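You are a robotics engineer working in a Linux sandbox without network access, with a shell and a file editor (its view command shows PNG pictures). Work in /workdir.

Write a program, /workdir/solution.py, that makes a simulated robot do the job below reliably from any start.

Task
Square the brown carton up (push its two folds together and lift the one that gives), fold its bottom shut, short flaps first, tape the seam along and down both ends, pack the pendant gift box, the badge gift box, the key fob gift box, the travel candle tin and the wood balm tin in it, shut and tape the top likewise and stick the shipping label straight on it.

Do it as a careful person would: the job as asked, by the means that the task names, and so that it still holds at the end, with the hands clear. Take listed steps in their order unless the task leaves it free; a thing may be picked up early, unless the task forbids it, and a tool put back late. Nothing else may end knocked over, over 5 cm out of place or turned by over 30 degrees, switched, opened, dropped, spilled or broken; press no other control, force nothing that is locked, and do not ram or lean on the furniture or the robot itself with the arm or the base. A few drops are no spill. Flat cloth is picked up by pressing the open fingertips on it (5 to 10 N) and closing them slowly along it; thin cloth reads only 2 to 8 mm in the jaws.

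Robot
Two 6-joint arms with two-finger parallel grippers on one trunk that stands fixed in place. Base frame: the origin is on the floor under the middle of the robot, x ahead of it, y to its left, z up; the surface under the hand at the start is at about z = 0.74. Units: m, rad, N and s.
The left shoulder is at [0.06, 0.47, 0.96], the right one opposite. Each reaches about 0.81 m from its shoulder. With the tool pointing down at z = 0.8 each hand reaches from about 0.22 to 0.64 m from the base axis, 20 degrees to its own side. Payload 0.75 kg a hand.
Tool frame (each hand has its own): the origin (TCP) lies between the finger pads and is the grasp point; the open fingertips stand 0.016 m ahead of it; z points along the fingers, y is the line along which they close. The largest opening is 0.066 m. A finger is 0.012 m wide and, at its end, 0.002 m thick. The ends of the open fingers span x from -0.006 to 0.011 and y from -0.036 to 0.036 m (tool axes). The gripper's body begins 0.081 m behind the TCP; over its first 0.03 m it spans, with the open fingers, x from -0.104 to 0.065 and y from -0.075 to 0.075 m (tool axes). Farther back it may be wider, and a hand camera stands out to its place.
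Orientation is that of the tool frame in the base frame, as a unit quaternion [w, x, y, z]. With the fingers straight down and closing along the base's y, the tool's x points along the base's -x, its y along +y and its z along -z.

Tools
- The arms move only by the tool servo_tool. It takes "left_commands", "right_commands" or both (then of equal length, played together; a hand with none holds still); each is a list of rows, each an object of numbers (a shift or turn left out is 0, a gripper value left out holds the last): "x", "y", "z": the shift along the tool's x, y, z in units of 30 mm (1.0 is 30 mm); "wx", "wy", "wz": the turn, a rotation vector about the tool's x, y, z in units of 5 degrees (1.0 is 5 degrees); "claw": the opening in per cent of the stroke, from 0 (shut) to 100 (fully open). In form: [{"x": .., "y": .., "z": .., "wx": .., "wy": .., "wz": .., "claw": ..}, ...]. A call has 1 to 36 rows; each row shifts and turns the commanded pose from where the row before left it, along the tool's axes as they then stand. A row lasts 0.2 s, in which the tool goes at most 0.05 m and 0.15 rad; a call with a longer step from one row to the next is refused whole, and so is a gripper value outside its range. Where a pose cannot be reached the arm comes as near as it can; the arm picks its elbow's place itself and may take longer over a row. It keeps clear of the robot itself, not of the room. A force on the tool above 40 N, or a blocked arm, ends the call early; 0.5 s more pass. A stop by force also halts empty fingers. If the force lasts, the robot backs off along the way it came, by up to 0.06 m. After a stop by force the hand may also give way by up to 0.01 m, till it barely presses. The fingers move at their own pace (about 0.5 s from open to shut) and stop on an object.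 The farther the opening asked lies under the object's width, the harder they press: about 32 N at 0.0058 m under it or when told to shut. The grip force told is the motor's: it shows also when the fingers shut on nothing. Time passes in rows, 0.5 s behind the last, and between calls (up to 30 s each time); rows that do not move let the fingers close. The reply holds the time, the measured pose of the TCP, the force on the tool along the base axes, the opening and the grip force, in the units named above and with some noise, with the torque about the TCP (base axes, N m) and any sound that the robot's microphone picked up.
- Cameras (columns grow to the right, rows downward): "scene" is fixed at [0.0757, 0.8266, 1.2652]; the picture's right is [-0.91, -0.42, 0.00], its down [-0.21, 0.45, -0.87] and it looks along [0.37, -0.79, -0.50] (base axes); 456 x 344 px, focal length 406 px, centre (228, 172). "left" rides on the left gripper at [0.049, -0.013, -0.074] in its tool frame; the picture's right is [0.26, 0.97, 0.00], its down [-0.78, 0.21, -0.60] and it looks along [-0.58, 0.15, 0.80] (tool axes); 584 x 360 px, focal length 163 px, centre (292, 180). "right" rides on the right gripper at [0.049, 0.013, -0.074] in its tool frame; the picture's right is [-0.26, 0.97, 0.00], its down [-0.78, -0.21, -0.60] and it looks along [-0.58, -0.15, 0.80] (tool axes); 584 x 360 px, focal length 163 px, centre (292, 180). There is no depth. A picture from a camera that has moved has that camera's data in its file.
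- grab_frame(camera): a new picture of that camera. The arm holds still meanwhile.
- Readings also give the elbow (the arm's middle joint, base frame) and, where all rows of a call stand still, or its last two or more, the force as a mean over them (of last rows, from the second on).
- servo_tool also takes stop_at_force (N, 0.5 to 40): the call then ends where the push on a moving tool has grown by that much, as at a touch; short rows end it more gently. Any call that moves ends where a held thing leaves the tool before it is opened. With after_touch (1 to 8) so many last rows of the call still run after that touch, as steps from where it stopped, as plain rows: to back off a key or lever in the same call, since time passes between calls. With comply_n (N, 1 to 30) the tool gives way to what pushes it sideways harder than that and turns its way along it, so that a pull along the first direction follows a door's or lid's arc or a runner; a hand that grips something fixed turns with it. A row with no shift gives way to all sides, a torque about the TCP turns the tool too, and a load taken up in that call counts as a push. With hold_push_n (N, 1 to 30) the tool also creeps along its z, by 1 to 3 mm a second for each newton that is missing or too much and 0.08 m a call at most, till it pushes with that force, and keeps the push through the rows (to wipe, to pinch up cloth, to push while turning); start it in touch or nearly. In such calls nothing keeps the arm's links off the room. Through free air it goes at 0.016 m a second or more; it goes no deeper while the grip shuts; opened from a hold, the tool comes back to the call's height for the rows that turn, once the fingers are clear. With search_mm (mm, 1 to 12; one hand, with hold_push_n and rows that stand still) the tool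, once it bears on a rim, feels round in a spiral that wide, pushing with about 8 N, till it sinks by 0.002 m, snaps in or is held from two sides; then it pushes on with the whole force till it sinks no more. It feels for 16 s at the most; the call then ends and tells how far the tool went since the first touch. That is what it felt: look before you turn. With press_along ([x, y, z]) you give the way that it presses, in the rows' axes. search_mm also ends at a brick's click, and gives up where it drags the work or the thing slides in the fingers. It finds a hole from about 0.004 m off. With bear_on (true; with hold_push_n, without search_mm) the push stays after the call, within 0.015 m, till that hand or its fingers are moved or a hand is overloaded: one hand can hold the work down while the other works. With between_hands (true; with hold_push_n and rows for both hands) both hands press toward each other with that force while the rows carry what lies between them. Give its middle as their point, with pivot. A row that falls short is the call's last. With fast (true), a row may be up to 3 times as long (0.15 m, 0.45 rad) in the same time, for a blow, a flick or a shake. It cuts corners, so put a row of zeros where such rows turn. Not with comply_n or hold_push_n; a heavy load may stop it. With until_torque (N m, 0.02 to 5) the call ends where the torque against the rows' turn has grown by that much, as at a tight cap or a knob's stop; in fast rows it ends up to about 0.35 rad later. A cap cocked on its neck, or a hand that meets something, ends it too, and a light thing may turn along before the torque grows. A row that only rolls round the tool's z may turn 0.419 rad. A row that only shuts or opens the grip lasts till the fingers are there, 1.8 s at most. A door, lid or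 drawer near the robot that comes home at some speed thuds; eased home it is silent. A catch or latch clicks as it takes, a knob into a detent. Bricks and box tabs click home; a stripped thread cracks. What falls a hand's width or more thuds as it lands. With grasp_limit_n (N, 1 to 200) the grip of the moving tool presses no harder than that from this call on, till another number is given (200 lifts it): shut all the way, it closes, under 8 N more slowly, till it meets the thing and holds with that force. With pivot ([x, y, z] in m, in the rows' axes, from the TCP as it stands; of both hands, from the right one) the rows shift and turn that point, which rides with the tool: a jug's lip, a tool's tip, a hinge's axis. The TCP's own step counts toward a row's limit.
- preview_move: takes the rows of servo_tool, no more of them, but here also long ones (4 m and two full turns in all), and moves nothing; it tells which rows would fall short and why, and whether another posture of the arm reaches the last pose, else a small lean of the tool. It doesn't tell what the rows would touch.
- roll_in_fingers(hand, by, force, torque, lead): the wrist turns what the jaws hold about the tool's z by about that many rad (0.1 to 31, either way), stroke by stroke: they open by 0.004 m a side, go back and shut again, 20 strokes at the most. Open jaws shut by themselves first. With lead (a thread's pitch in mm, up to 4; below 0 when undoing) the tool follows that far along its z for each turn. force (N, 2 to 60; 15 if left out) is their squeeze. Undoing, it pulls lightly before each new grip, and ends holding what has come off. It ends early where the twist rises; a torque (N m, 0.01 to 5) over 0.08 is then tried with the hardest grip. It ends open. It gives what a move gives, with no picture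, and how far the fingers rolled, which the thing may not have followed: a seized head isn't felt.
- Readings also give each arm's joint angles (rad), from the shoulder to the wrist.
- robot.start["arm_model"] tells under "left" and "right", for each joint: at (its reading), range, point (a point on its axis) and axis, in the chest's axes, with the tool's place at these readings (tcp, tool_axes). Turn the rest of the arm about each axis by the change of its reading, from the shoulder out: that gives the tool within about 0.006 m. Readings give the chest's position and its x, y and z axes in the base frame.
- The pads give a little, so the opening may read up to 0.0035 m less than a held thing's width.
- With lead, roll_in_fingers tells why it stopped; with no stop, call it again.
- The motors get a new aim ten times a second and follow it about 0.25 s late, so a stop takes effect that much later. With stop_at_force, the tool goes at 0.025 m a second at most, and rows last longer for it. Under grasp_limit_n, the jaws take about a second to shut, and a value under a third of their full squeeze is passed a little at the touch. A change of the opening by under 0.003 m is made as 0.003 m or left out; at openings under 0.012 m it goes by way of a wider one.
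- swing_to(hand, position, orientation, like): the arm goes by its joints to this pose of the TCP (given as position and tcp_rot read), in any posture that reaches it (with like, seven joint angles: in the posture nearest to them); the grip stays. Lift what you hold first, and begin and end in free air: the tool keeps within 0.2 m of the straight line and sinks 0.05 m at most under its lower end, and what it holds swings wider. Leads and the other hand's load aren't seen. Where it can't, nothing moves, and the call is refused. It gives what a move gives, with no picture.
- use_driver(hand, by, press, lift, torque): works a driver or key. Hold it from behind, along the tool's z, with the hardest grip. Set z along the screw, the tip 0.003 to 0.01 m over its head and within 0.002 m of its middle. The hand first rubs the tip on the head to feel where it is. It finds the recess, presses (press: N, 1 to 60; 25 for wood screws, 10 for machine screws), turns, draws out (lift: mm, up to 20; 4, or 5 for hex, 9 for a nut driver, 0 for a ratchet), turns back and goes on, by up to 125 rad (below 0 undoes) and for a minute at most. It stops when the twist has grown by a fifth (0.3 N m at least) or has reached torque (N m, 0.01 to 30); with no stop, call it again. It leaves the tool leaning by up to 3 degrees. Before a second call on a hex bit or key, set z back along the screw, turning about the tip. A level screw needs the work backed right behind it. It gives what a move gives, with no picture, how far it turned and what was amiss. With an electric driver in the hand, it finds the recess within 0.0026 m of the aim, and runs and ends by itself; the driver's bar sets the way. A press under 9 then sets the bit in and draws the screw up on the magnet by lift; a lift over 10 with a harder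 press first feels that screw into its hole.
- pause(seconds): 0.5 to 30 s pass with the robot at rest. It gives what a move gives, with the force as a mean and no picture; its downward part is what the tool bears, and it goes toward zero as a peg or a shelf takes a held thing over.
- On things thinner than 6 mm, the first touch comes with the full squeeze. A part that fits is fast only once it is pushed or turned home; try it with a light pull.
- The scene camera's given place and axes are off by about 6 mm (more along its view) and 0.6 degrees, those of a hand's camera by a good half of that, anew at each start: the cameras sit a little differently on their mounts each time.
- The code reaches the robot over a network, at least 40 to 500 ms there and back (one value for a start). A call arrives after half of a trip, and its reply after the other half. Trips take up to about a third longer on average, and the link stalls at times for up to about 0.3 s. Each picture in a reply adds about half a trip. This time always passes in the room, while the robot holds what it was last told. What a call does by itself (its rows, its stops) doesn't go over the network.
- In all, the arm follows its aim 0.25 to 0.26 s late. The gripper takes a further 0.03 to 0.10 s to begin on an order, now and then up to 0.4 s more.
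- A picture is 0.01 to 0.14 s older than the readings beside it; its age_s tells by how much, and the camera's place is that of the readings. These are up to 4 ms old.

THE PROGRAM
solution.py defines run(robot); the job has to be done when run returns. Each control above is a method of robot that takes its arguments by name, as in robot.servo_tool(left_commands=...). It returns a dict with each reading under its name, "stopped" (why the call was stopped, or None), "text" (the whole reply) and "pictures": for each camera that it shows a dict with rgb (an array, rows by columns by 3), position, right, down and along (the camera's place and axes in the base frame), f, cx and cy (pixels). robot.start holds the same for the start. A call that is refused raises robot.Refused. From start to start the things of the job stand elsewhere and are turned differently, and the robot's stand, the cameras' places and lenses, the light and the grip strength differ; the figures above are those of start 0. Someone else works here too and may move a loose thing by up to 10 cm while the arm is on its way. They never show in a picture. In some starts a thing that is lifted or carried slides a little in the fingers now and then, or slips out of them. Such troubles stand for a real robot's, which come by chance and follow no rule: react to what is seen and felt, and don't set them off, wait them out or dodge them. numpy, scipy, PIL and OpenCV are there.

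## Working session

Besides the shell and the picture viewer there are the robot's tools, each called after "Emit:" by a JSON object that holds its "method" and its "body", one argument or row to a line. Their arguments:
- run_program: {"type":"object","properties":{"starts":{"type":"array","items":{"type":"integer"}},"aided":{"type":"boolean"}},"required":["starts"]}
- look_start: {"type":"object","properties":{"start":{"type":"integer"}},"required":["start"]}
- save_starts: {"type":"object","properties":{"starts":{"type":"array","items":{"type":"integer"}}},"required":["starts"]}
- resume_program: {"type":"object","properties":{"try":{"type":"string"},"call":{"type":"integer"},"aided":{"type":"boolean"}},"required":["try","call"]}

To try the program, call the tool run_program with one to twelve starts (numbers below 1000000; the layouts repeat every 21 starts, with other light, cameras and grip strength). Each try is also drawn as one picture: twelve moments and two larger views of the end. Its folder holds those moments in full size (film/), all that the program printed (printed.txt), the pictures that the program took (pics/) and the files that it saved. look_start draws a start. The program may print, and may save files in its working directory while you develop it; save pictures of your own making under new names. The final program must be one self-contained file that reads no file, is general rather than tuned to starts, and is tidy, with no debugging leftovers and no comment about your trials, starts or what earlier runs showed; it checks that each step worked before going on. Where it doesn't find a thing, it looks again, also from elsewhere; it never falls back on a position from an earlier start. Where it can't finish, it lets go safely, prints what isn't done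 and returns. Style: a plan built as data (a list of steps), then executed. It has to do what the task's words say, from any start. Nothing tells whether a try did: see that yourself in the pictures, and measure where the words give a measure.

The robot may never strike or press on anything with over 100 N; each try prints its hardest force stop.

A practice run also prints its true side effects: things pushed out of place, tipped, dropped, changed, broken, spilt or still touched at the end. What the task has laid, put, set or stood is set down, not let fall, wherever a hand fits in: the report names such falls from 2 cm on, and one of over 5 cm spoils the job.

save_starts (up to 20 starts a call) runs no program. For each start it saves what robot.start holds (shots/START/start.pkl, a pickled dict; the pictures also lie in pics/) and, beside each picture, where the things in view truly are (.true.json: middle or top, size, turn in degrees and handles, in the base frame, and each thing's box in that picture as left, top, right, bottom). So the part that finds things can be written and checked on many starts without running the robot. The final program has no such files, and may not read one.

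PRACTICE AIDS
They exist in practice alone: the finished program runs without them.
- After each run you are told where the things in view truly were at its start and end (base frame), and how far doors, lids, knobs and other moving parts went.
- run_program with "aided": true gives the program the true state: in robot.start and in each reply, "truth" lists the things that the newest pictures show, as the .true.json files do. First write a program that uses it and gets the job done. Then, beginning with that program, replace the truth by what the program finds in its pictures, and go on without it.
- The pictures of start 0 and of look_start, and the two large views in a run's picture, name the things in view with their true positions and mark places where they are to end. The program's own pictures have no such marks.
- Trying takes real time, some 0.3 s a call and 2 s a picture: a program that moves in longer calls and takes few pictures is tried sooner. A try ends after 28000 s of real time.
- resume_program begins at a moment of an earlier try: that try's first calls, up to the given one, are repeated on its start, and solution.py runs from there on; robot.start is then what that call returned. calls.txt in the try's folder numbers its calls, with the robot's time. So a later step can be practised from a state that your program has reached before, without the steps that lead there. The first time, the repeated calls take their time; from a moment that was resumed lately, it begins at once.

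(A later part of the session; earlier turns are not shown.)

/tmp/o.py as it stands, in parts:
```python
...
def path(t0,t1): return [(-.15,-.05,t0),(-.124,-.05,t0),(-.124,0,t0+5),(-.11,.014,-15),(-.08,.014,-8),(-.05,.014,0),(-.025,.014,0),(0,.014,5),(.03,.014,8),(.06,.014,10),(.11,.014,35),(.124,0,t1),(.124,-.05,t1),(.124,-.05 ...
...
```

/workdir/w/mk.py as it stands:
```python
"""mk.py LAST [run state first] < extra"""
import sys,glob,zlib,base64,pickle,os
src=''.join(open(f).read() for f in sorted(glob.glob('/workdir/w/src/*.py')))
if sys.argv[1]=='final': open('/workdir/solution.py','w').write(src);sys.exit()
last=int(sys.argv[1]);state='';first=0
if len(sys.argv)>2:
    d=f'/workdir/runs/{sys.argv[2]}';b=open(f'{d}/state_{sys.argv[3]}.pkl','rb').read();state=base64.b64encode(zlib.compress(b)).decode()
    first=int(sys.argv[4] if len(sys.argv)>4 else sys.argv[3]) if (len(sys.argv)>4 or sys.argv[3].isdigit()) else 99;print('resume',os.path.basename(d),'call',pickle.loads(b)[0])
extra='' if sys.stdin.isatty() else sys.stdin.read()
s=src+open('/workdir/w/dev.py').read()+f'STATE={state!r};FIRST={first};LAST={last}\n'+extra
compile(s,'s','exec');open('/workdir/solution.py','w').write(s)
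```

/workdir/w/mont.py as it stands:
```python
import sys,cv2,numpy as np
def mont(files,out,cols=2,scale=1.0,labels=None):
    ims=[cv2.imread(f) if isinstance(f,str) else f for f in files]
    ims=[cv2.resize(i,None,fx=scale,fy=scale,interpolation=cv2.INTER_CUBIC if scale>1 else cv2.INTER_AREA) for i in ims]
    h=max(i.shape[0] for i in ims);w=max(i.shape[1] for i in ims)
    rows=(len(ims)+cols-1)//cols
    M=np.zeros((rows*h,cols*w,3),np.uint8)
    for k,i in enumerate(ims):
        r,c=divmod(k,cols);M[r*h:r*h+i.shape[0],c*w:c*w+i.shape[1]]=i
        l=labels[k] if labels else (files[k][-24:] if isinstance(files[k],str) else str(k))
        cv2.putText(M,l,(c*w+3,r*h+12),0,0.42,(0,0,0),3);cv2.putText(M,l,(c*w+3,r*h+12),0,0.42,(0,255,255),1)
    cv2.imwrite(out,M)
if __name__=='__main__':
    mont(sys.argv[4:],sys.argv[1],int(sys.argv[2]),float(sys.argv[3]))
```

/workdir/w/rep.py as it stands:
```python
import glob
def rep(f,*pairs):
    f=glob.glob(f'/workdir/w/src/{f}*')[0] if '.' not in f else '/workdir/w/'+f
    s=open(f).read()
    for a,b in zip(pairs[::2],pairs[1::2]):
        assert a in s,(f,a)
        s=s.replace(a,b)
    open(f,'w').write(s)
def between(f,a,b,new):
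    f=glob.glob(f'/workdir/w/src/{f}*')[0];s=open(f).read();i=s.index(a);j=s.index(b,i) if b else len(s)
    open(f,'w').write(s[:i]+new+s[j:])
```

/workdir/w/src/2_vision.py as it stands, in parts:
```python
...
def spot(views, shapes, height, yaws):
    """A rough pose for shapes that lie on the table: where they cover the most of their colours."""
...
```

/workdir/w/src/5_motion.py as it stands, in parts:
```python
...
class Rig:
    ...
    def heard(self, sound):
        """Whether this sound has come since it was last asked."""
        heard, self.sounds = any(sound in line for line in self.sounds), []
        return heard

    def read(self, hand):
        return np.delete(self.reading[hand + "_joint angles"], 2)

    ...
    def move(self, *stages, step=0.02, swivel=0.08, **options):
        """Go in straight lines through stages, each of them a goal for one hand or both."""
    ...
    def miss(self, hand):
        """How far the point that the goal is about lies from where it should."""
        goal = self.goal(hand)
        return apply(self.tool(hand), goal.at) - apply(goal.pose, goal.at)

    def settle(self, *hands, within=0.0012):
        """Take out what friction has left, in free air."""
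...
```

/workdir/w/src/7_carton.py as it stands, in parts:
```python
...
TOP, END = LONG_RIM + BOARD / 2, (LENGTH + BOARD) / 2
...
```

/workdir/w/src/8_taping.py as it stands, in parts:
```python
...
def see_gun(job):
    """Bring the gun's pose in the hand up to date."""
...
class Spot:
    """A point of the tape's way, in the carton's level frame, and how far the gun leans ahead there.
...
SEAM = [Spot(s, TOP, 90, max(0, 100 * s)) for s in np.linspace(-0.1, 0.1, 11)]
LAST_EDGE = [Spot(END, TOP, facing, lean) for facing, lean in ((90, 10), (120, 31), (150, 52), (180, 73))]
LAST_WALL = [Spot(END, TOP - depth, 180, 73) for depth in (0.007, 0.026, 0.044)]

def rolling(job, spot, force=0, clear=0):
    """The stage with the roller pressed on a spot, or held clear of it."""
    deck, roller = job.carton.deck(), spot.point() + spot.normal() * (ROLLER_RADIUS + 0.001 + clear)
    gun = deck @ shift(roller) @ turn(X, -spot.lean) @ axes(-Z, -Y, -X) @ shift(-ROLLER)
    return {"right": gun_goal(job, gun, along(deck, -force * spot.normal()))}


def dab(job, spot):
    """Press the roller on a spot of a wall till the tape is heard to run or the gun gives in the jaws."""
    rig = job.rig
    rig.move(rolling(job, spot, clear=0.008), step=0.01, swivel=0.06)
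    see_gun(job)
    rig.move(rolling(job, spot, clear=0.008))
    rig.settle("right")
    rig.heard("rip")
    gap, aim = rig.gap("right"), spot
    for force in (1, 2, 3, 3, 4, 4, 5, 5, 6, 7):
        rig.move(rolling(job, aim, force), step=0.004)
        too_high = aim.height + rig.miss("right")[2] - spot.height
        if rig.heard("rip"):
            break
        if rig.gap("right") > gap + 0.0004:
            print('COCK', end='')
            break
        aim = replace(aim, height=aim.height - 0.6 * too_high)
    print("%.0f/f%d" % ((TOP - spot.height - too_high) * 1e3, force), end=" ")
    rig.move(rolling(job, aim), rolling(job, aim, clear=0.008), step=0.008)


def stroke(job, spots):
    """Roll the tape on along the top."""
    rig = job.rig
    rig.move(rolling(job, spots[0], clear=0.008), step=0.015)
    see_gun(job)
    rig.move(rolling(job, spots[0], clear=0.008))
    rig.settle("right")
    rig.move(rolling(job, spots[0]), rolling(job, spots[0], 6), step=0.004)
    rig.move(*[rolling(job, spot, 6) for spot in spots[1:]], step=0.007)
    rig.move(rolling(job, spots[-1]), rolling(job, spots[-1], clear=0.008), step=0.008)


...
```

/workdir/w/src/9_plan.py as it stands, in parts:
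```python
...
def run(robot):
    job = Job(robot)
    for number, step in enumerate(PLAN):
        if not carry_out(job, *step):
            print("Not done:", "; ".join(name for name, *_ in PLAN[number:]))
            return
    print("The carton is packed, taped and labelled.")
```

View /workdir/runs/101_start9/film.png

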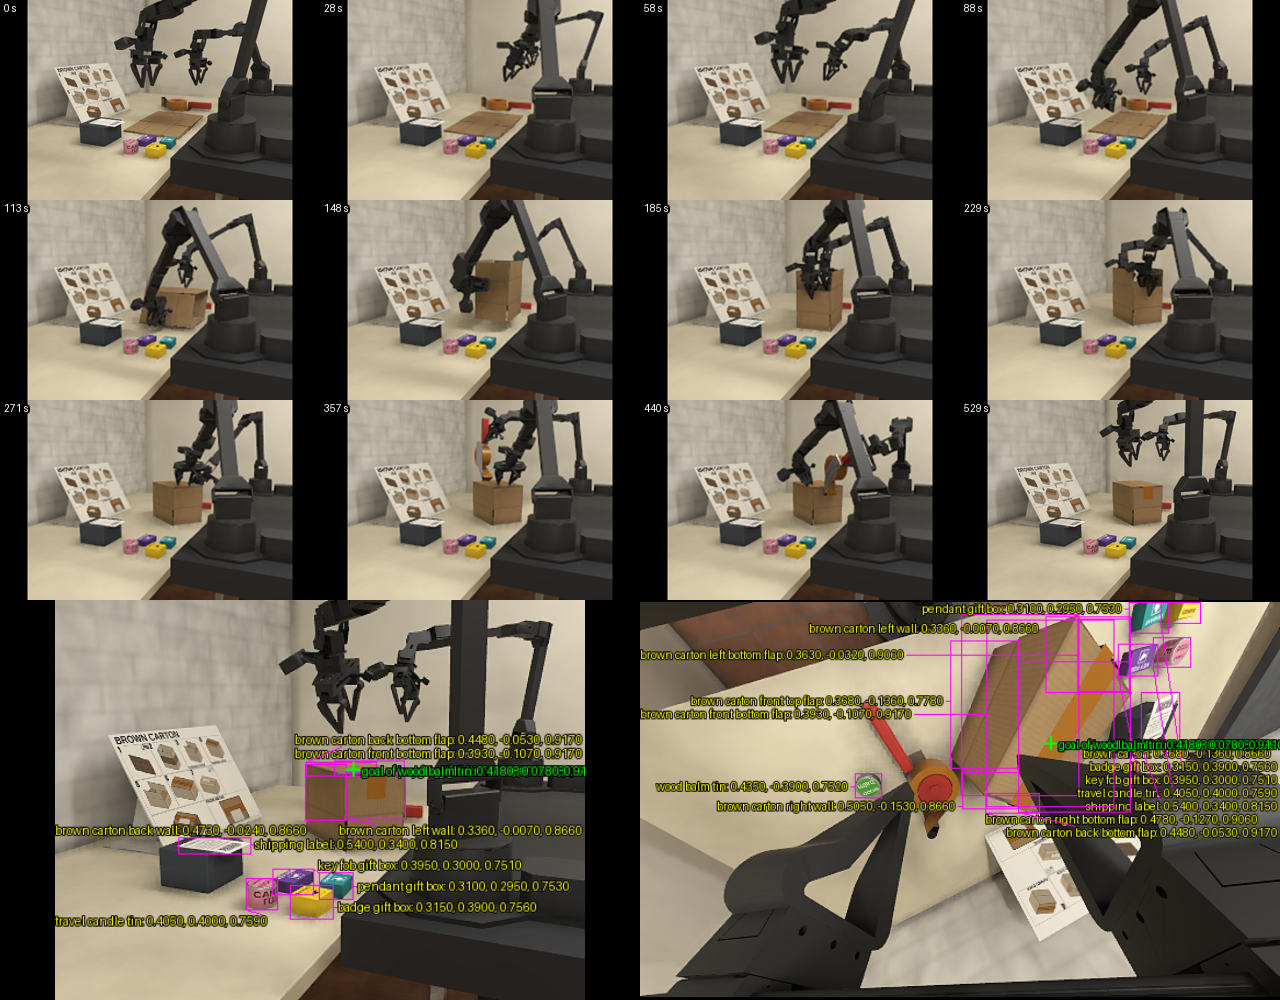

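```bash
cd /workdir; ls runs/101_start9 runs/101_start9/pics | tail -40; cat w/dev.py; cat w/lib.py
```

```text
280_right.json
280_right.png
285_right.json
285_right.png
293_right.json
293_right.png
298_right.json
298_right.png
305_right.json
305_right.png
314_right.json
314_right.png
322_right.json
322_right.png
331_right.json
331_right.png
338_right.json
338_right.png
343_right.json
343_right.png
350_right.json
350_right.png
357_right.json
357_right.png
364_right.json
364_right.png
377_right.json
377_right.png
379_right.json
379_right.png
382_right.json
382_right.png
389_left.json
389_left.png
390_right.json
390_right.png
392_left.json
392_left.png
393_right.json
393_right.png

# ======== development tail
import pickle, base64, zlib, traceback
np.set_printoptions(suppress=True,linewidth=200,precision=1)
class Spy:
    def __init__(s,r,n=0): s.r=r;s.n=n;s.start=r.start;s.Refused=r.Refused;s.T={};s.seen=[];s.log=[];s.packed=set()
    def __getattr__(s,k):
        def f(**a):
            s.n+=1
            o=getattr(s.r,k)(**a)
            for l in o['text'].splitlines():
                if l.startswith('heard') and HEAR: print('    #',s.n,l)
                elif 'short' in l or 'meet' in l: print('    #',s.n,'TEXT',l[:200])
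            if o.get('stopped'): print('    #',s.n,'STOP',o['stopped'][11:85])
            for t in o.get('truth') or ():
                p=s.T.get(t['name'])
                if p and t['name'] not in s.packed and 'carton' not in t['name'] and 'leaflet' not in t['name'] and t['centre'][2]<p['centre'][2]+.003>t['centre'][2]-.003>p['centre'][2]-.006 and (t['centre'][2]<.765 or 'feeder' in t['name']) and norm(np.subtract(p['centre'],t['centre']))>.006: print('    # MOVED',t['name'][:9],p['n'],I(p['centre']),p['yaw'],'->',s.n,I(t['centre']),t['yaw'])
            if o.get('truth'): s.seen=o['truth'];s.T.update({t['name']:dict(t,n=s.n) for t in o['truth']})
            return o
        return f
HEAR=False
_play=Rig.play
def play(self,tracks,claw=None,**o):
    _play(self,tracks,claw,**o)
    for h in tracks:
        a=self.arms[h];self.robot.log.append(dict(n=self.robot.n,h=h,q=a.q,got=self.joints(h),slack=a.slack,trim=a.trim.copy(),push=a.goal.push,w=a.weight,F=self.reading[h+'_wrist_force'],gap=round(self.gap(h)*1e3,1),gf=self.reading[h+'_grip_force'],truth={t['name']:t for t in self.robot.seen if 'flap' not in t['name']},sent=inverse(h,a.sent,a.q)+a.offset))
Rig.play=play
_look=Rig.look
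def look(self,c):
    v=_look(self,c);v.n=self.robot.n;VIEWS.append(dict(n=v.n,camera=c,pose=v.pose,white=v.white,focal=v.focal,centre=v.centre,truth=self.robot.seen,tool={h:self.tool(h) for h in HANDS},gap={h:self.gap(h) for h in HANDS},rgb=v.rgb));return v
Rig.look=look;VIEWS=[]
PARTS={'':(0,-.076,0),'back wall':(0,.076,0),'left wall':(.11,0,0),'right wall':(-.11,0,0)}
for e,s_ in(('bottom',-1),('top',1)): PARTS.update({f'front {e} flap':(0,-.076,s_*.051),f'back {e} flap':(0,.076,s_*.051),f'left {e} flap':(.11,0,s_*.047),f'right {e} flap':(-.11,0,s_*.047)})
def st(job,tag=''):
    r=job.rig;print('  ',r.robot.n,tag,*[f"{h[0]} miss {r.miss(h)*1e3} {np.degrees(rotvec(r.tool(h)@inv(r.goal(h).pose)))} F {np.array(r.reading[h+'_wrist_force'])} g{r.gap(h)*1e3:.0f}" for h in HANDS])
def truth(job,*cams,tag=''):
    r=job.rig;n0=r.robot.n
    for c in cams: r.look(c)
    T={k:t for k,t in r.robot.T.items() if t['n']>(n0 if cams else n0-4)};o=[];P=[];Q=[];wall=None
    for n,t in T.items():
        k=n[13:]
        if n.startswith('brown carton') and k in PARTS:
            P.append(PARTS[k]);Q.append(t['pivot'] if 'flap' in k else t['centre'])
            if 'flap' in k and abs(t['now'])>1.5: o.append(''.join(w[0] for w in k.split()[:2])+' %.0f'%t['now'])
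            if 'wall' in k: wall=t['now'] if 'back' not in k else 180-t['now']
    s=''
    if wall is not None and wall>80 and wall<100 and len(P)>2:
        P,Q=np.array(P),np.array(Q);M=np.eye(4);M[:3,:3]=Rotation.align_vectors(Q-Q.mean(0),P-P.mean(0))[0].as_matrix();M[:3,3]=Q.mean(0)-M[:3,:3]@P.mean(0);job.true=M
        s=f'c {I(place(M))} y{heading(M[:3,0])-90:.0f}'
        if job.carton: s+=f' e {I(place(inv(Carton(M,90).deck())@job.carton.deck()))} {wrap(heading(job.carton.pose[:3,0])-heading(M[:3,0])):.1f}'
    elif 'brown carton' in T:
        t=T['brown carton'];s=f"front {t['centre']} yaw {t['yaw']+90} tilt {t['tilt']}"
        if job.carton: s+=f" est {apply(job.carton.pose,vec(0,-.076,0))*1e3} {heading(job.carton.pose[:3,0])-90:.1f} {job.carton.squared:.0f}"
    print(' >>',r.robot.n,tag,s,'w',wall,*[a for a in o if not a.endswith((' 90',' 97',' 98'))])
def I(v): return ','.join('%.0f'%(a*1e3) for a in v)
def gun(job,*cams,tag=''):
    from scipy.optimize import least_squares
    r=job.rig
    for c in cams: r.look(c)
    t=r.robot.T.get('red tape gun')
    if not t or t['n']<r.robot.n-2: print('   no gun');return
    est=r.tool('right')@job.gun_in_tool;c,h=np.array(t['centre']),np.array(t['handles'][0])
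    def res(w):
        G=spin(w)@attitude(est);return np.r_[(along(G,vec(.0938,.0169,0))-(c-h))*1000,np.degrees(np.arccos(np.clip(G[2,2],-1,1)))-t['tilt'],w*2]
    G=shift(h)@spin(least_squares(res,np.zeros(3)).x)@attitude(est);D=inv(Carton(job.true,90).deck() if hasattr(job,'true') else job.carton.deck());L=D@G
    print('   G',r.robot.n,tag,'at',I(apply(L,ROLLER)-Z*TOP),'e-t',I(apply(D@est,ROLLER)-apply(L,ROLLER)),'t%.0f l%.0f y%.0f'%(np.degrees(np.arctan2(-L[1,0],-L[2,0])),np.degrees(np.arcsin(L[2,2])),np.degrees(np.arcsin(L[1,2]))),'miss',I(along(D,r.miss('right'))),'F',I(along(D,np.array(r.reading['right_wrist_force']))/1e3),'g%.1f'%(r.gap('right')*1e3))
    job.truegun=G
def item(job,thing,hand):
    t=job.rig.robot.T.get(thing.name);job.rig.robot.packed.add(thing.name)
    if not t or t['n']<job.rig.robot.n: print('     not seen');return
    c=np.array(t['centre']);tool=job.rig.tool(hand)
    print(' I',thing.name[:5],'t',t['tilt'],I(apply(inv(Carton(job.true,90).deck()),c)) if hasattr(job,'true') else '',end='')
def checkpoint(job,name):
    r=job.rig;spy=r.robot;r.robot=None;rd=r.reading;r.reading={k:v for k,v in rd.items() if k.startswith(HANDS)}
    d={k:v for k,v in vars(job).items()}
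    pickle.dump((spy.n,pack(d)),open(f'state_{name}.pkl','wb'));r.robot=spy
def pack(o):
    if isinstance(o,dict): return {k:pack(v) for k,v in o.items()}
    if isinstance(o,(list,tuple)): return type(o)(pack(v) for v in o)
    if type(o).__name__ in globals() and hasattr(o,'__dict__') and not isinstance(o,type): return {'__c':type(o).__name__,**pack(vars(o))}
    return o
def unpack(o):
    if isinstance(o,dict):
        d={k:unpack(v) for k,v in o.items() if k!='__c'}
        if '__c' not in o: return d
        x=object.__new__(globals()[o['__c']]);vars(x).update(d);return x
    if isinstance(o,(list,tuple)): return type(o)(unpack(v) for v in o)
    return o
def run(robot):
    if STATE:
        n,d=pickle.loads(zlib.decompress(base64.b64decode(STATE)));job=object.__new__(Job);vars(job).update(FRESH());vars(job).update(unpack(d));job.rig.robot=Spy(robot,n)
    else: job=Job(Spy(robot))
    try:
        for number,step in list(enumerate(PLAN))[FIRST:LAST+1]:
            if not carry_out(job,*step): print('GAVE UP');break
            print(f' [{number}]',end='');checkpoint(job,number+1)
            if AFTER and number in (1,2,3,8,14,15,19): truth(job)
        if 'extra' in globals(): extra(job)
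    except Exception as e: print('FAILED at call',job.rig.robot.n,type(e).__name__,e,[f'{f.name}:{f.lineno}' for f in traceback.extract_tb(e.__traceback__)[1:]]);truth(job,'scene')
    pickle.dump(job.rig.robot.log,open('log.pkl','wb'));pickle.dump(VIEWS,open('views.pkl','wb'))
def failed(job,e):
    print('   FAILED at call',job.rig.robot.n,[f'{f.name}:{f.lineno}' for f in traceback.extract_tb(e.__traceback__)[1:]]);truth(job,'scene')
def FRESH(): return dict(put_back={},places={},gun_in_tool=None,gun_home=None)
AFTER=True

def lab(job,*cams,tag=''):
    r=job.rig
    for c in cams: r.look(c)
    t,f=r.robot.T.get('shipping label'),r.robot.T.get('label feeder')
    print('   L',r.robot.n,tag,*([I(t['centre']),'yaw',t['yaw'],'tilt',t['tilt'],'size',I(t['size']),'z',I(t['foot_top_z'])] if t and t['n']>r.robot.n-len(cams) else ['unseen']),'feeder',*([I(f['centre']),f['yaw']] if f else []),'tip',I(apply(r.tool('left'),TIP)),'miss',I(r.miss('left')),'F',I(np.array(r.reading['left_wrist_force'])/1e3),'g%.1f'%(r.gap('left')*1e3))
import glob,pickle,time,sys,os
for f in sorted(glob.glob('/workdir/w/src/*.py')): exec(compile(open(f).read(),f,'exec'))
np.set_printoptions(suppress=True,linewidth=200,precision=2)
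sys.path.insert(0,'/workdir/w')
from mont import mont
def j6(q): return np.array([q[i] for i in(0,1,3,4,5,6)])
def mkview(pic,cam,white,joints=None):
    v=View(pic,white);v.camera=cam
    if cam!='scene': v.joints=inverse(cam,v.told@inv(MOUNT[cam]),joints) if 0 else joints;v.in_tool=inv(forward(cam,joints))@v.told
    return v
def overlay(v,shape,C,edge=None,scale=1):
    im=cv2.resize(v.rgb[...,::-1],None,fx=scale,fy=scale,interpolation=cv2.INTER_CUBIC)
    P=shape.points(C)
    for p in v.pixel(P[P[:,2]>.015]): cv2.circle(im,tuple(np.clip((p+.5)*scale,-9,9999).astype(int).tolist()),0,(255,0,0))
    if edge is not None:
        for p in edge: cv2.circle(im,tuple(((p+.5)*scale).astype(int).tolist()),1,(0,255,0))
    return im
BODY=np.vstack([block((-.002,.008),(-.035,.035),(.016,)),block((-.02,.02),(-.078,.078),(-.071,-.096)),block((.04,.062),(-.03,.03),(-.071,-.091)),block((-.115,0),(-.02,.02),(-.094,-.139)),block((-.03,.03),(-.03,.03),(-.2,))])
def loadviews(run):
    out=[]
    for d in pickle.load(open(rd(run)+'/views.pkl','rb')):
        P=d['pose'];v=View(dict(rgb=d['rgb'],position=P[:3,3],right=P[:3,0],down=P[:3,1],along=P[:3,2],f=d['focal'],cx=d['centre'][0]+.5,cy=d['centre'][1]+.5),d['white'])
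        v.camera=d['camera'];v.n=d['n'];v.truth={t['name']:t for t in d['truth']};v.tool=d['tool'];v.gap=d['gap'];out.append(v)
    return out
def rectify(v,T,xs,ys,res=.0005,grid=.02,gamma=.8):
    us=np.arange(*xs,res);ws=np.arange(ys[1],ys[0],-res);U,W=np.meshgrid(us,ws)
    uv=v.pixel(v.local(apply(T,np.dstack([U,W,0*U])))).astype(np.float32)
    im=cv2.remap((255*(v.rgb[...,::-1]/255.)**gamma).astype(np.uint8),uv[...,0],uv[...,1],cv2.INTER_CUBIC)
    for u in np.arange(np.ceil(xs[0]/grid)*grid,xs[1]-res,grid):
        i=int((u-xs[0])/res);im[::5,i]=(255,0,0);cv2.putText(im,'%d'%round(u*1000),(i-12,25),0,.35,(0,0,0),1)
    for w in np.arange(np.ceil(ys[0]/grid)*grid,ys[1],grid):
        i=min(int((ys[1]-w)/res),len(ws)-1);im[i,::5]=(255,0,0);cv2.putText(im,'%d'%round(w*1000),(0,i),0,.35,(0,0,0),1)
    return im
def rd(run):
    p=f'/workdir/runs/{run}'.rstrip('/')
    return p if os.path.isdir(p) else glob.glob(p+'*')[0]
```

```bash
cd /workdir; ls runs/101_start9/film; python3 - <<'E'
import cv2,glob,numpy as np
fs=sorted(glob.glob('runs/101_start9/film/*'))
a=cv2.imread([f for f in fs if 'scene' in f or 1][-1]);print(fs[-3:],a.shape)
l=cv2.imread('runs/101_start9/pics/392_left.png');r=cv2.imread('runs/101_start9/pics/393_right.png')
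im=np.vstack([cv2.resize(l,None,fx=1.5,fy=1.5),cv2.resize(r,None,fx=1.5,fy=1.5)])
cv2.imwrite('/tmp/a.png',im)
E
```

```text
00_0s.png
01_28s.png
02_58s.png
03_88s.png
04_113s.png
05_148s.png
06_185s.png
07_229s.png
08_271s.png
09_357s.png
10_440s.png
11_529s.png
['runs/101_start9/film/09_357s.png', 'runs/101_start9/film/10_440s.png', 'runs/101_start9/film/11_529s.png'] (400, 640, 3)
```

View /tmp/a.png

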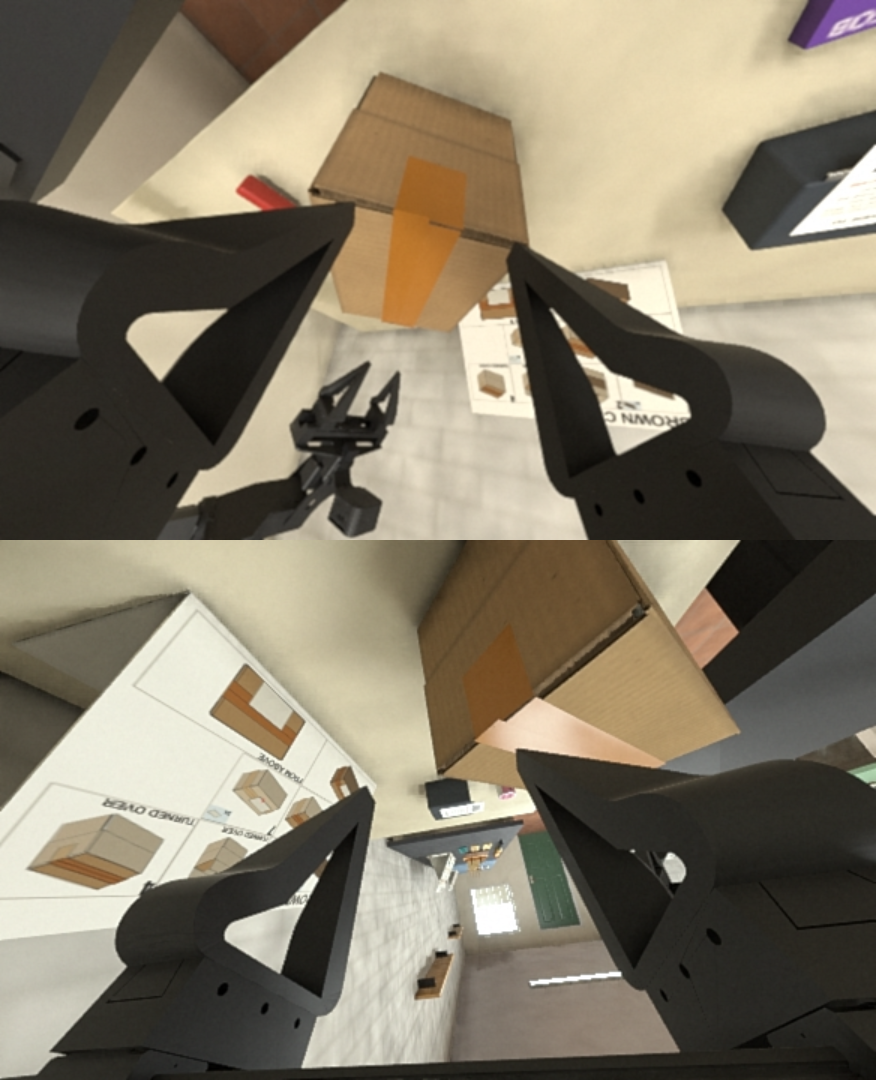

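```bash
cd /workdir; python3 - <<'E'
import sys;sys.path.insert(0,'/workdir/w')
from rep import *
rep('8_','((90, 10), (120, 31), (150, 52), (180, 73))','((90, 10), (120, 27), (150, 44), (180, 60))')
rep('8_','Spot(END, TOP - depth, 180, 73)','Spot(END, TOP - depth, 180, 60)')
s=open('w/src/8_taping.py').read()
a=s.index('def dab(');b=s.index('def stroke(')
s=s[:a]+'''def dab(job, spot):
    """Press the roller on a spot of a wall, ever harder, till the tape is heard to run.

    Each time the gun gives in the jaws, it is lifted off and sighted anew.
    """
    rig, forces = job.rig, [1, 2, 3, 3, 4, 4, 5, 5, 7, 9, 11]
    while forces:
        rig.move(rolling(job, spot, clear=0.008), step=0.01, swivel=0.06)
        see_gun(job)
        rig.move(rolling(job, spot, clear=0.008))
        rig.settle("right")
        rig.heard("rip")
        gap, aim = rig.gap("right"), spot
        while forces and rig.gap("right") < gap + 0.0006:
            force = forces.pop(0)
            rig.move(rolling(job, aim, force), step=0.004)
            too_high = aim.height + rig.miss("right")[2] - spot.height
            if rig.heard("rip"):
                print('R', end='')
                forces.clear()
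            else:
                aim = replace(aim, height=aim.height - 0.6 * too_high)
        print("%.0f/f%d/g%.1f" % ((TOP - spot.height - too_high) * 1e3, force, rig.gap("right") * 1e3), end=" ")
        rig.move(rolling(job, aim), rolling(job, aim, clear=0.008), step=0.008)


'''+s[b:]
open('w/src/8_taping.py','w').write(s)
E
python3 w/mk.py 19 </dev/null; cat w/src/7_carton.py; cat w/src/6_setup.py
```

```text
# ---------------------------------------------------------------- turning and folding

STANDING = TABLE + 0.051 + FLAP
SEATED = TABLE + 0.051 + BOARD / 2
ON_ITS_SIDE = TABLE + WIDTH / 2 + BOARD
SHORT_RIM, LONG_RIM = 0.0475, 0.051
TOP, END = LONG_RIM + BOARD / 2, (LENGTH + BOARD) / 2


def level(x, y, z, yaw=0):
    return shift(x, y, z) @ turn(Z, yaw)


def slew(job, end):
    """Bring the shut carton to another place on the table."""
    for _ in range(3):
        drag(job, job.carton.deck(), end, 0.092, TOP, 5)
        watch(job)
        track(job)
        distance, angle = apart(job.carton.deck(), end)
        if distance < 0.015 and angle < 0.1:
            return
    raise Trouble("the carton does not follow the fingers")


def roll(job, first, last, grip, end, top):
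    """Take the carton between both hands by its end walls, and set it down at `end` with its top facing `top`.

    The hands roll from `first` to `last`: at 0 their cameras face the robot, at 90 upward.
    `grip` gives how far ahead of the middle they hold at 0, how far above it, and by how much the
    right hand is above that and the left below: so their squeeze brings leaning walls square.
    """
    rig, before, start = job.rig, job.carton, job.carton.deck()

    def turned():
        return along(job.carton.pose, Z) @ top > 0.7

    def square():
        return abs(job.carton.squared - 90) < 6

    def hands(frame, t, play=0, squeeze=0):
        angle = first + t * (last - first)
        tilt = 9 * sin(angle)
        return both(lambda s: tip(vec(grip[0], s * (END + play), grip[1] - s * grip[2]),
                                  pointing(vec(sin(tilt), -s * cos(tilt), 0), -X), -s * squeeze * Y)
                    .moved(frame @ turn(Y, angle)))

    def aloft(frame):
        return shift(0, 0, 0.905 - frame[2, 3]) @ frame

    if turned():
        if square():
            return
        first = last
    rig.travel(hands(shift(0.11 * Z) @ start, 0, 0.035), claw=94)
    rig.move(hands(shift(0.03 * Z) @ start, 0, 0.018), hands(start, 0, 0.014))
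    print(' z%.0f,%.0f' % (rig.miss("left")[2] * 1e3, rig.miss("right")[2] * 1e3), end='')
    rig.settle(*HANDS)
    rig.move(hands(start, 0), hands(start, 0, 0, 10), step=0.004)
    try:
        rig.move(*[hands(blend(aloft(start), aloft(end), t), t, 0, 10) for t in np.linspace(0, 1, 13)], step=0.015)
    except Blocked:
        rig.move(hands(aloft(start), 0, 0, 10), hands(start, 0, 0, 10), step=0.01)
        raise
    rig.move(hands(shift(0.012 * Z) @ end, 1, 0, 10), step=0.012)
    rig.move(hands(shift(-0.002 * Z) @ end, 1, 0, 10), step=0.004)
    rig.move(*[hands(end, 1, 0, squeeze) for squeeze in (8, 6, 4, 2, 0)], hands(end, 1, 0.014), step=0.002)
    rig.move(hands(shift(0.02 * Z) @ end, 1, 0.025), hands(shift(0.11 * Z) @ end, 1, 0.045))
    job.carton = replace(before, pose=end @ turn(Y, last - first) @ inv(start) @ before.pose, squared=88)
    watch(job)
    track(job, guesses=[job.carton, before], squared=4)
    if not turned():
        raise Trouble("the carton has slipped from the hands")
    if not square():
        raise Trouble("the walls are not square")


def fold_short_flaps(job, to):
    """Push both short flaps in and crease them in the jaws, so that they stay in.

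    The push begins briskly, since the open tube shears under a slow one. While the hands hold
    the end walls they take the carton to `to`.
    """
    rig, deck = job.rig, job.carton.deck()

    def pushing(angle, radius, tilt, gap=0.003):
        inward, height = radius * sin(angle) - gap * cos(angle), radius * cos(angle) + gap * sin(angle)
        return both(lambda s: tip(vec(0, s * (LENGTH / 2 - inward), SHORT_RIM + height), leaning(s, tilt)).moved(deck))

    def astride(inward, height, tilt, frame=deck):
        return both(lambda s: tip(vec(0, s * (LENGTH / 2 - inward), SHORT_RIM + height), leaning(s, tilt)).moved(frame))

    rig.travel(pushing(-20, 0.1, 45), claw=0)
    rig.move(pushing(-15, 0.06, 50))
    rig.move(pushing(25, 0.06, 47), pushing(55, 0.057, 41), step=0.044, swivel=0.13)
    rig.move(*[pushing(a, 0.055, 55 - 0.3 * a) for a in range(60, 91, 10)],
             *[pushing(a, 0.05, 28 - (a - 90) / 4) for a in range(100, 131, 10)], step=0.012)
    rig.move(*[pushing(a, 0.05, 22) for a in range(120, 50, -15)], astride(0.016, 0.045, 8))
    rig.move(astride(0.016, 0.03, 8), claw=85)
    rig.move(astride(0.016, -0.042, 8), step=0.01)
    rig.move(astride(0.008, -0.042, 5), claw=40)
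    rig.move(astride(0.004, -0.042, 2), claw=10)
    if min(rig.reading[hand + "_grip_force"] for hand in HANDS) < 4:
        raise Trouble("a short flap is not in the jaws")
    rig.move(astride(0.005, -0.042, 6), claw=22)
    rig.move(*[astride(0.005, -0.042 + 0.012 * sin(180 * t) ** 0.5, 6, blend(deck, to, t)) for t in np.linspace(0.05, 0.95, 10)],
             astride(0.005, -0.042, 6, to), step=0.015)
    rig.move(astride(0.016, -0.035, 10, to), claw=85)
    rig.move(astride(0.016, 0.03, 22, to), step=0.015)
    rig.move({hand: tip(apply(rig.goal(hand).pose, TIP) + Z * 0.075, homeward(hand, rig.goal(hand).pose, 40)) for hand in HANDS})
    job.carton = replace(job.carton.folded(SHORT, 98), pose=to @ inv(deck) @ job.carton.pose)
    watch(job)
    track(job, squared=3)


def on_long_flap(side, angle, radius, gap):
    """A point off the outer face of the far (1) or near (-1) long flap."""
    inward, height = radius * sin(angle) - gap * cos(angle), radius * cos(angle) + gap * sin(angle)
    return vec(side * (WIDTH / 2 + 0.001 - inward), 0, LONG_RIM + height)


def fold_long_flaps(job):
    """Push both long flaps in at once; they spring back half way."""
    rig, deck, start = job.rig, job.carton.deck(), min(job.carton.long_flaps().max(), 10)
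    ways = {1: tilted(DOWN, 52, 50), -1: tilted(DOWN, 210, 42)}

    def pushing(angle, force=0, out=0):
        radius, slope = np.interp(angle, (-45, 0, 35, 90), (0.068, 0.064, 0.063, 0.056)) + out, max(angle, 0)
        return both(lambda s: tip(on_long_flap(s, angle, radius, 0.004), ways[s],
                                  -force * vec(s * cos(slope), 0, sin(slope))).moved(deck))

    def bending(angle):
        return pushing(angle, min(0.55 * (angle - start + 2), np.interp(angle, (25, 65, 90), (7, 4, 5))))

    rig.travel(pushing(start / 2 - 12, out=0.075), pushing(start - 14, out=0.035), claw=0)
    rig.move(pushing(start - 10))
    rig.settle(*HANDS)
    rig.move(*map(bending, np.linspace(start - 2, 35, 8)), step=0.008)
    rig.move(*map(bending, (50, 65, 80, 90)), pushing(90, 10), step=0.008)
    rig.move(pushing(80), pushing(60), pushing(40, out=0.007), pushing(25, out=0.037), step=0.012)
    job.carton = job.carton.folded(LONG, 49)
    watch(job)
    track(job, squared=2, flaps=(8, 0))
    if job.carton.long_flaps().min() < 35:
        raise Trouble("a long flap still stands up")


def spread_long_flaps(job):
    """Bend both long flaps out, to make room for a hand in the carton."""
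    rig, deck = job.rig, job.carton.deck()
    ways = {1: tilted(turn(Z, 90) @ DOWN, 124, 36), -1: tilted(turn(Z, -90) @ DOWN, 289, 33)}

    def pushing(angle, radius, force=0):
        return both(lambda s: tip(on_long_flap(s, angle, radius, -0.004), ways[s],
                                  force * vec(s * cos(angle), 0, sin(angle)), PAD * vec(1, -1, 1)).moved(deck))

    rig.travel(pushing(6, 0.11), claw=100)
    rig.move(pushing(10, 0.06))
    rig.settle(*HANDS)
    rig.move(*[pushing(angle, 0.06, force) for angle, force in ((0, 0), (-8, 4), (-20, 6), (-35, 6), (-50, 6), (-65, 5), (-80, 5))], step=0.008)
    rig.move(*[pushing(angle, 0.06) for angle in (-65, -45, -25)], pushing(-10, 0.11), step=0.012)
    job.carton = job.carton.folded(LONG, -40)
    watch(job)
    track(job, flaps=(12, 0))
    if job.carton.long_flaps().max() > -22:
        raise Trouble("a long flap still stands up")

# ---------------------------------------------------------------- setting the carton up

REST = (0.18, -0.26, 2.05, 0.0, 1.35, 0.18)
SURVEY = [(0.64, 0.0, 2.15, 0.9, 0.55, -0.2), (0.99, 0.45, 1.38, -0.3, 1.1, -2.0), (0.4, 0.5, 1.44, 0.75, 1.45, -0.4),
          (0.46, 0.6, 1.3, 0.84, 1.16, 1.65), (1.15, 0.5, 1.26, -0.37, 1.12, 1.2), (0.9, 0.45, 1.45, 0.05, 0.6, 1.2)]
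LOOKOUTS = [REST, (0.3, 0.15, 1.4, 0.0, 1.5, 0.3), (0.7, 0.1, 1.5, 0.0, 1.45, -0.6), (-0.3, 0.0, 1.7, 0.0, 1.4, 0.6)]
FLAT_PLACE = shift(0.405, 0.02, TABLE)


class Job:
    """What is known about the work so far."""

    def __init__(self, robot):
        self.rig = Rig(robot)
        self.carton = None
        self.places = {}
        self.gun_home = self.gun_in_tool = None
        self.put_back = {}


def both(goal_of):
    return {hand: goal_of(SIDE[hand]) for hand in HANDS}


def leaning(side, tilt):
    """The tool pointing down, with its wrist leant out to this side."""
    return turn(X, -side * tilt) @ DOWN


def tilted(way, azimuth, tilt):
    """The attitude nearest to `way` whose wrist is leant from upright toward this azimuth."""
    z = -vec(sin(tilt) * cos(azimuth), sin(tilt) * sin(azimuth), cos(tilt))
    axis = np.cross(way[:3, 2], z)
    return spin(axis / max(norm(axis), 1e-9) * np.arctan2(norm(axis), way[:3, 2] @ z)) @ attitude(way)


def homeward(hand, pose, tilt):
    return tilted(pose, heading(SHOULDER[hand] - place(pose)), tilt)


def survey(job):
    rig = job.rig
    for hand in reversed(HANDS):
        rig.swing(hand, vec(*REST))
    for attempt in range(3):
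        views = [rig.look("scene")]
        for hand in HANDS:
            for q in SURVEY:
                rig.travel({hand: q}, claw=100)
                views.append(rig.look(hand))
            rig.travel({hand: REST})
        try:
            calibration, job.carton = calibrate(views)
            rig.adopt(calibration)
            return search(job, THINGS)
        except Trouble:
            if attempt == 2:
                raise


def watch(job, y=None):
    """Bring both hands to where their cameras see the carton from above and from both sides."""
    y = place(job.carton.pose)[1] if y is None else y
    job.rig.travel(both(lambda s: tip(vec(0.35, 0.6 * y + s * 0.21, 1.03), leaning(s, 20))), claw=100)


def match_carton(views, carton, squared, flaps):
    up = carton.upper_end()

    def guess(x):
        angles = {(up, wall): carton.flaps.get((up, wall), 0) + x[4 + wall] for wall in range(4)}
        return Carton(slide(carton.pose, x), carton.squared + x[3], {**carton.flaps, **angles})

    spread = np.r_[0.03, 0.03, 8, squared, flaps, flaps] + 1e-6
    result = fit([Sighting(v, CARTON, lambda x, v=v: v.local(guess(x).corners())) for v in views], spread)
    return result.share * (result.hits > 60), guess(result.x)


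def track(job, cameras=HANDS + ("scene",), guesses=None, squared=0, flaps=(0, 0)):
    """Bring the carton's place on the table up to date; returns the pictures that were taken for it.

    `squared` and `flaps` tell how unsure the angles of its walls and of its upper long and short flaps are.
    """
    views, guesses = [job.rig.look(camera) for camera in cameras], guesses or [job.carton]
    best = (0, None)
    for (x, y), guess in product(sorted(product(np.linspace(-0.1, 0.1, 5), repeat=2), key=norm)[:21], guesses):
        found = match_carton(views, replace(guess, pose=shift(x, y, 0) @ guess.pose), squared, flaps)
        best = max(best, found, key=lambda pair: pair[0])
        if best[0] > 0.75 and guess is guesses[-1]:
            break
    print(' m%.2f' % best[0], end='')
    if best[0] < 0.58:
        raise Trouble("the carton does not look as it should")
    job.carton = best[1]
    return views


def search(job, things, hands=HANDS):
    """Look from one place after another, till it is known where each of these things lies."""
    rig = job.rig
    for lookout, hand in product(LOOKOUTS, hands):
        missing = [thing for thing in things if job.places.get(thing.name) is None]
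        if missing:
            rig.travel({hand: lookout}, claw=100)
            view = rig.look(hand)
            rig.travel({hand: REST})
            job.places.update({thing.name: thing.find(view) for thing in missing})
    for thing in things:
        if job.places[thing.name] is None:
            raise Trouble(f"the {thing.name} is not to be found")


def locate(job, thing, hands=HANDS):
    search(job, [thing], hands)
    return job.places[thing.name]


def approach(job, hand, thing, above):
    """Bring the hand to above(pose) of a thing that may have been moved; returns its pose."""
    for _ in range(6):
        pose = locate(job, thing, [hand])
        job.rig.travel({hand: above(pose)}, claw=100)
        found = job.places[thing.name] = thing.find(job.rig.look(hand), pose)
        if found is not None and apart(found, pose)[0] < 0.012:
            return found
    raise Trouble(f"the {thing.name} is not where it is expected")


def drag(job, start, end, reach, height, force):
    """Press a fingertip of each hand on the carton, and drag it from one level frame to another."""
    rig = job.rig

    def fingers(frame, lift, force=0):
        tips = {hand: frame @ shift(0, SIDE[hand] * reach, height + lift) @ DOWN for hand in HANDS}
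        return {hand: tip(place(pose), homeward(hand, pose, 28), -Z * force) for hand, pose in tips.items()}

    rig.travel(fingers(start, 0.05), claw=0)
    rig.move(fingers(start, 0.015), fingers(start, 0), fingers(start, 0, force), step=0.008)
    rig.move(*[fingers(blend(start, end, t), 0, force) for t in np.linspace(0.1, 1, 10)], step=0.01, swivel=0.04)
    rig.move(fingers(end, 0), fingers(end, 0.04), step=0.015)
    job.carton = replace(job.carton, pose=end @ inv(start) @ job.carton.pose)


def straighten(job):
    """Bring the flat carton to the middle of the free room."""
    for _ in range(4):
        job.rig.travel(both(lambda s: tip(vec(0.38, 0.03 + s * 0.15, 0.93), leaning(s, 20))), claw=0)
        track(job, squared=3)
        on_table = job.carton.pose @ FLAT_MIDDLE @ inv(LYING)
        distance, angle = apart(on_table, FLAT_PLACE)
        if distance < 0.015 and angle < 0.1 or job.carton.squared > 15:
            return
        drag(job, on_table, FLAT_PLACE, 0.11, 0.009, 5)
    raise Trouble("the flat carton does not follow the fingers")


PAD = vec(TIP[0], -FINGER, TIP[2])
# The walls' angle, the squeeze, how hard the left hand presses down, the left and the right tool's
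# tilt, how far the carton has been taken to the right, and how far it is tipped up on the left.
OPENING = [(8, 17, 8), (11, 17, 8), (15, 17, 8), (20, 15, 8), (25, 11, 8), (30, 8, 8), (40, 4, 6)]
RAISING = [(50, 3, 3, 32, 22), (56, 3, 0, 32, 24), (60, 3, 0, 32, 25, 0, 2), (64, 3, 0, 32, 26, 0.05, 2),
           (68, 3, 0, 36, 28, 0.11, 2)]
CREASING = [(80, 3, 0, 44, 35, 0.11, 4), (92, 3, 0, 50, 42, 0.11, 10), (105, 3, 0, 56, 48, 0.11, 16),
            (120, 3, 0, 62, 54, 0.11, 21), (137, 4, 0, 68, 58, 0.11, 25)]
EASING = [(120, 3, 0, 62, 54, 0.11, 21), (105, 2, 0, 56, 48, 0.11, 14), (95, 1, 0, 48, 42, 0.11, 6),
          (88, 0, 0, 44, 38, 0.11, 1)]


def at_folds(carton, angle, squeeze=0, press=0, left_tilt=32, right_tilt=20, drift=0, tipped=0, bite=-0.001, play=0, lift=0):
    """The stage with the left fingertips at the left fold, and a right fingertip `bite` up the right fold."""
    frame = carton.pose @ shift(-LENGTH / 2, -WIDTH / 2 - 0.003, 0) @ inv(LYING)
    T = shift(0, -drift, lift) @ turn(X, tipped)
    left = apply(T, vec(0, LENGTH + 0.001 + play, 0))
    right = apply(T, vec(0, -WIDTH * cos(angle) - play, WIDTH * sin(angle) + bite))
    inward = unit(left - right)
    return {"left": tip(left, leaning(1, left_tilt), -squeeze * inward - Z * press).moved(frame),
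            "right": tip(right, leaning(-1, right_tilt), squeeze * inward, PAD).moved(frame)}


def push_folds(job, height):
    """Push the flat carton's folds together, with the right fingertip this high over the table as it feels it.

    Pushed lower, the carton is as stiff as a plate; pushed higher, it slips under the finger.
    """
    rig, hands = job.rig, partial(at_folds, job.carton)

    def off_the_fold(bite, force=0):
        return {"right": replace(hands(2, bite=bite, play=0.012)["right"], push=-Z * force)}

    rig.move({**hands(2, 0, 4, play=0.012), **off_the_fold(-WIDTH * sin(2), 4)}, step=0.004)
    table = apply(rig.tool("right"), PAD)[2]
    bite = table - TABLE + height - 0.008
    for _ in range(6):
        rig.move(off_the_fold(bite), step=0.004)
        rig.settle("right", within=0.001)
        rig.move(hands(2, 0, 4, bite=bite, play=0.002), hands(2, 5, 6, bite=bite), step=0.004)
        too_high = apply(rig.tool("right"), PAD)[2] - table - height
        print(' h%.1f' % ((too_high + height) * 1e3), end='')
        if abs(too_high) < 0.0012:
            break
        bite -= 0.5 * too_high
        rig.move(hands(2, 0, 4, bite=bite, play=0.002), step=0.004)
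    for squeeze in (9, 13, 17):
        rig.move(hands(5, squeeze, 6, bite=bite), step=0.004)


def open_walls(job):
    """Push the folds together and lift the right one, pausing for the creases to give, till the walls stand half open."""
    rig, height = job.rig, 0.0076
    for _ in range(4):
        straighten(job)
        hands, start = partial(at_folds, job.carton), max(job.carton.squared, 2)
        rig.travel(hands(start, play=0.012, lift=0.1), claw={"left": 0, "right": 100})
        rig.move(hands(start, play=0.012, lift=0.012))
        rig.settle(*HANDS)
        if start < 6:
            push_folds(job, height)
        else:
            rig.move(hands(start, 0, 4, play=0.012), hands(start, 5, 6), step=0.004)
        for stage in OPENING:
            if stage[0] > start:
                rig.move(hands(*stage), step=0.007)
        too_wide = rig.miss("left")[1] - rig.miss("right")[1] - 0.004
        print(' span %.0f' % (too_wide * 1e3 + 4), end='')
        if abs(too_wide) < 0.007:
            return
        height += 0.001 * np.sign(too_wide)
        rig.move(*[hands(angle, 3, 4) for angle in (30, 20, 10, 2)], hands(2, play=0.012), hands(2, play=0.012, lift=0.1), step=0.008)
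    raise Trouble("the walls do not open")


def square_up(job):
    """Push the walls well past square, since they spring back, and let them return gently."""
    rig = job.rig
    open_walls(job)
    for stages in (RAISING, CREASING, EASING):
        rig.move(*[at_folds(job.carton, *stage) for stage in stages], step=0.007, swivel=0.05)
    rig.nudge(right=vec(0, -0.006, 0.015), step=0.003)
    rig.nudge(left=vec(0, 0.015, 0), right=vec(0, -0.02, 0.02), step=0.008)
    rig.nudge(left=vec(0, 0.03, 0.13), right=vec(0, -0.02, 0.05))
    pose = shift(-0.11 * Y) @ job.carton.pose
    watch(job, place(pose)[1])
    track(job, guesses=[Carton(pose, angle) for angle in (86, 70, 50)], squared=8)
    if job.carton.squared < 65:
        raise Trouble("the walls have sprung back")
```

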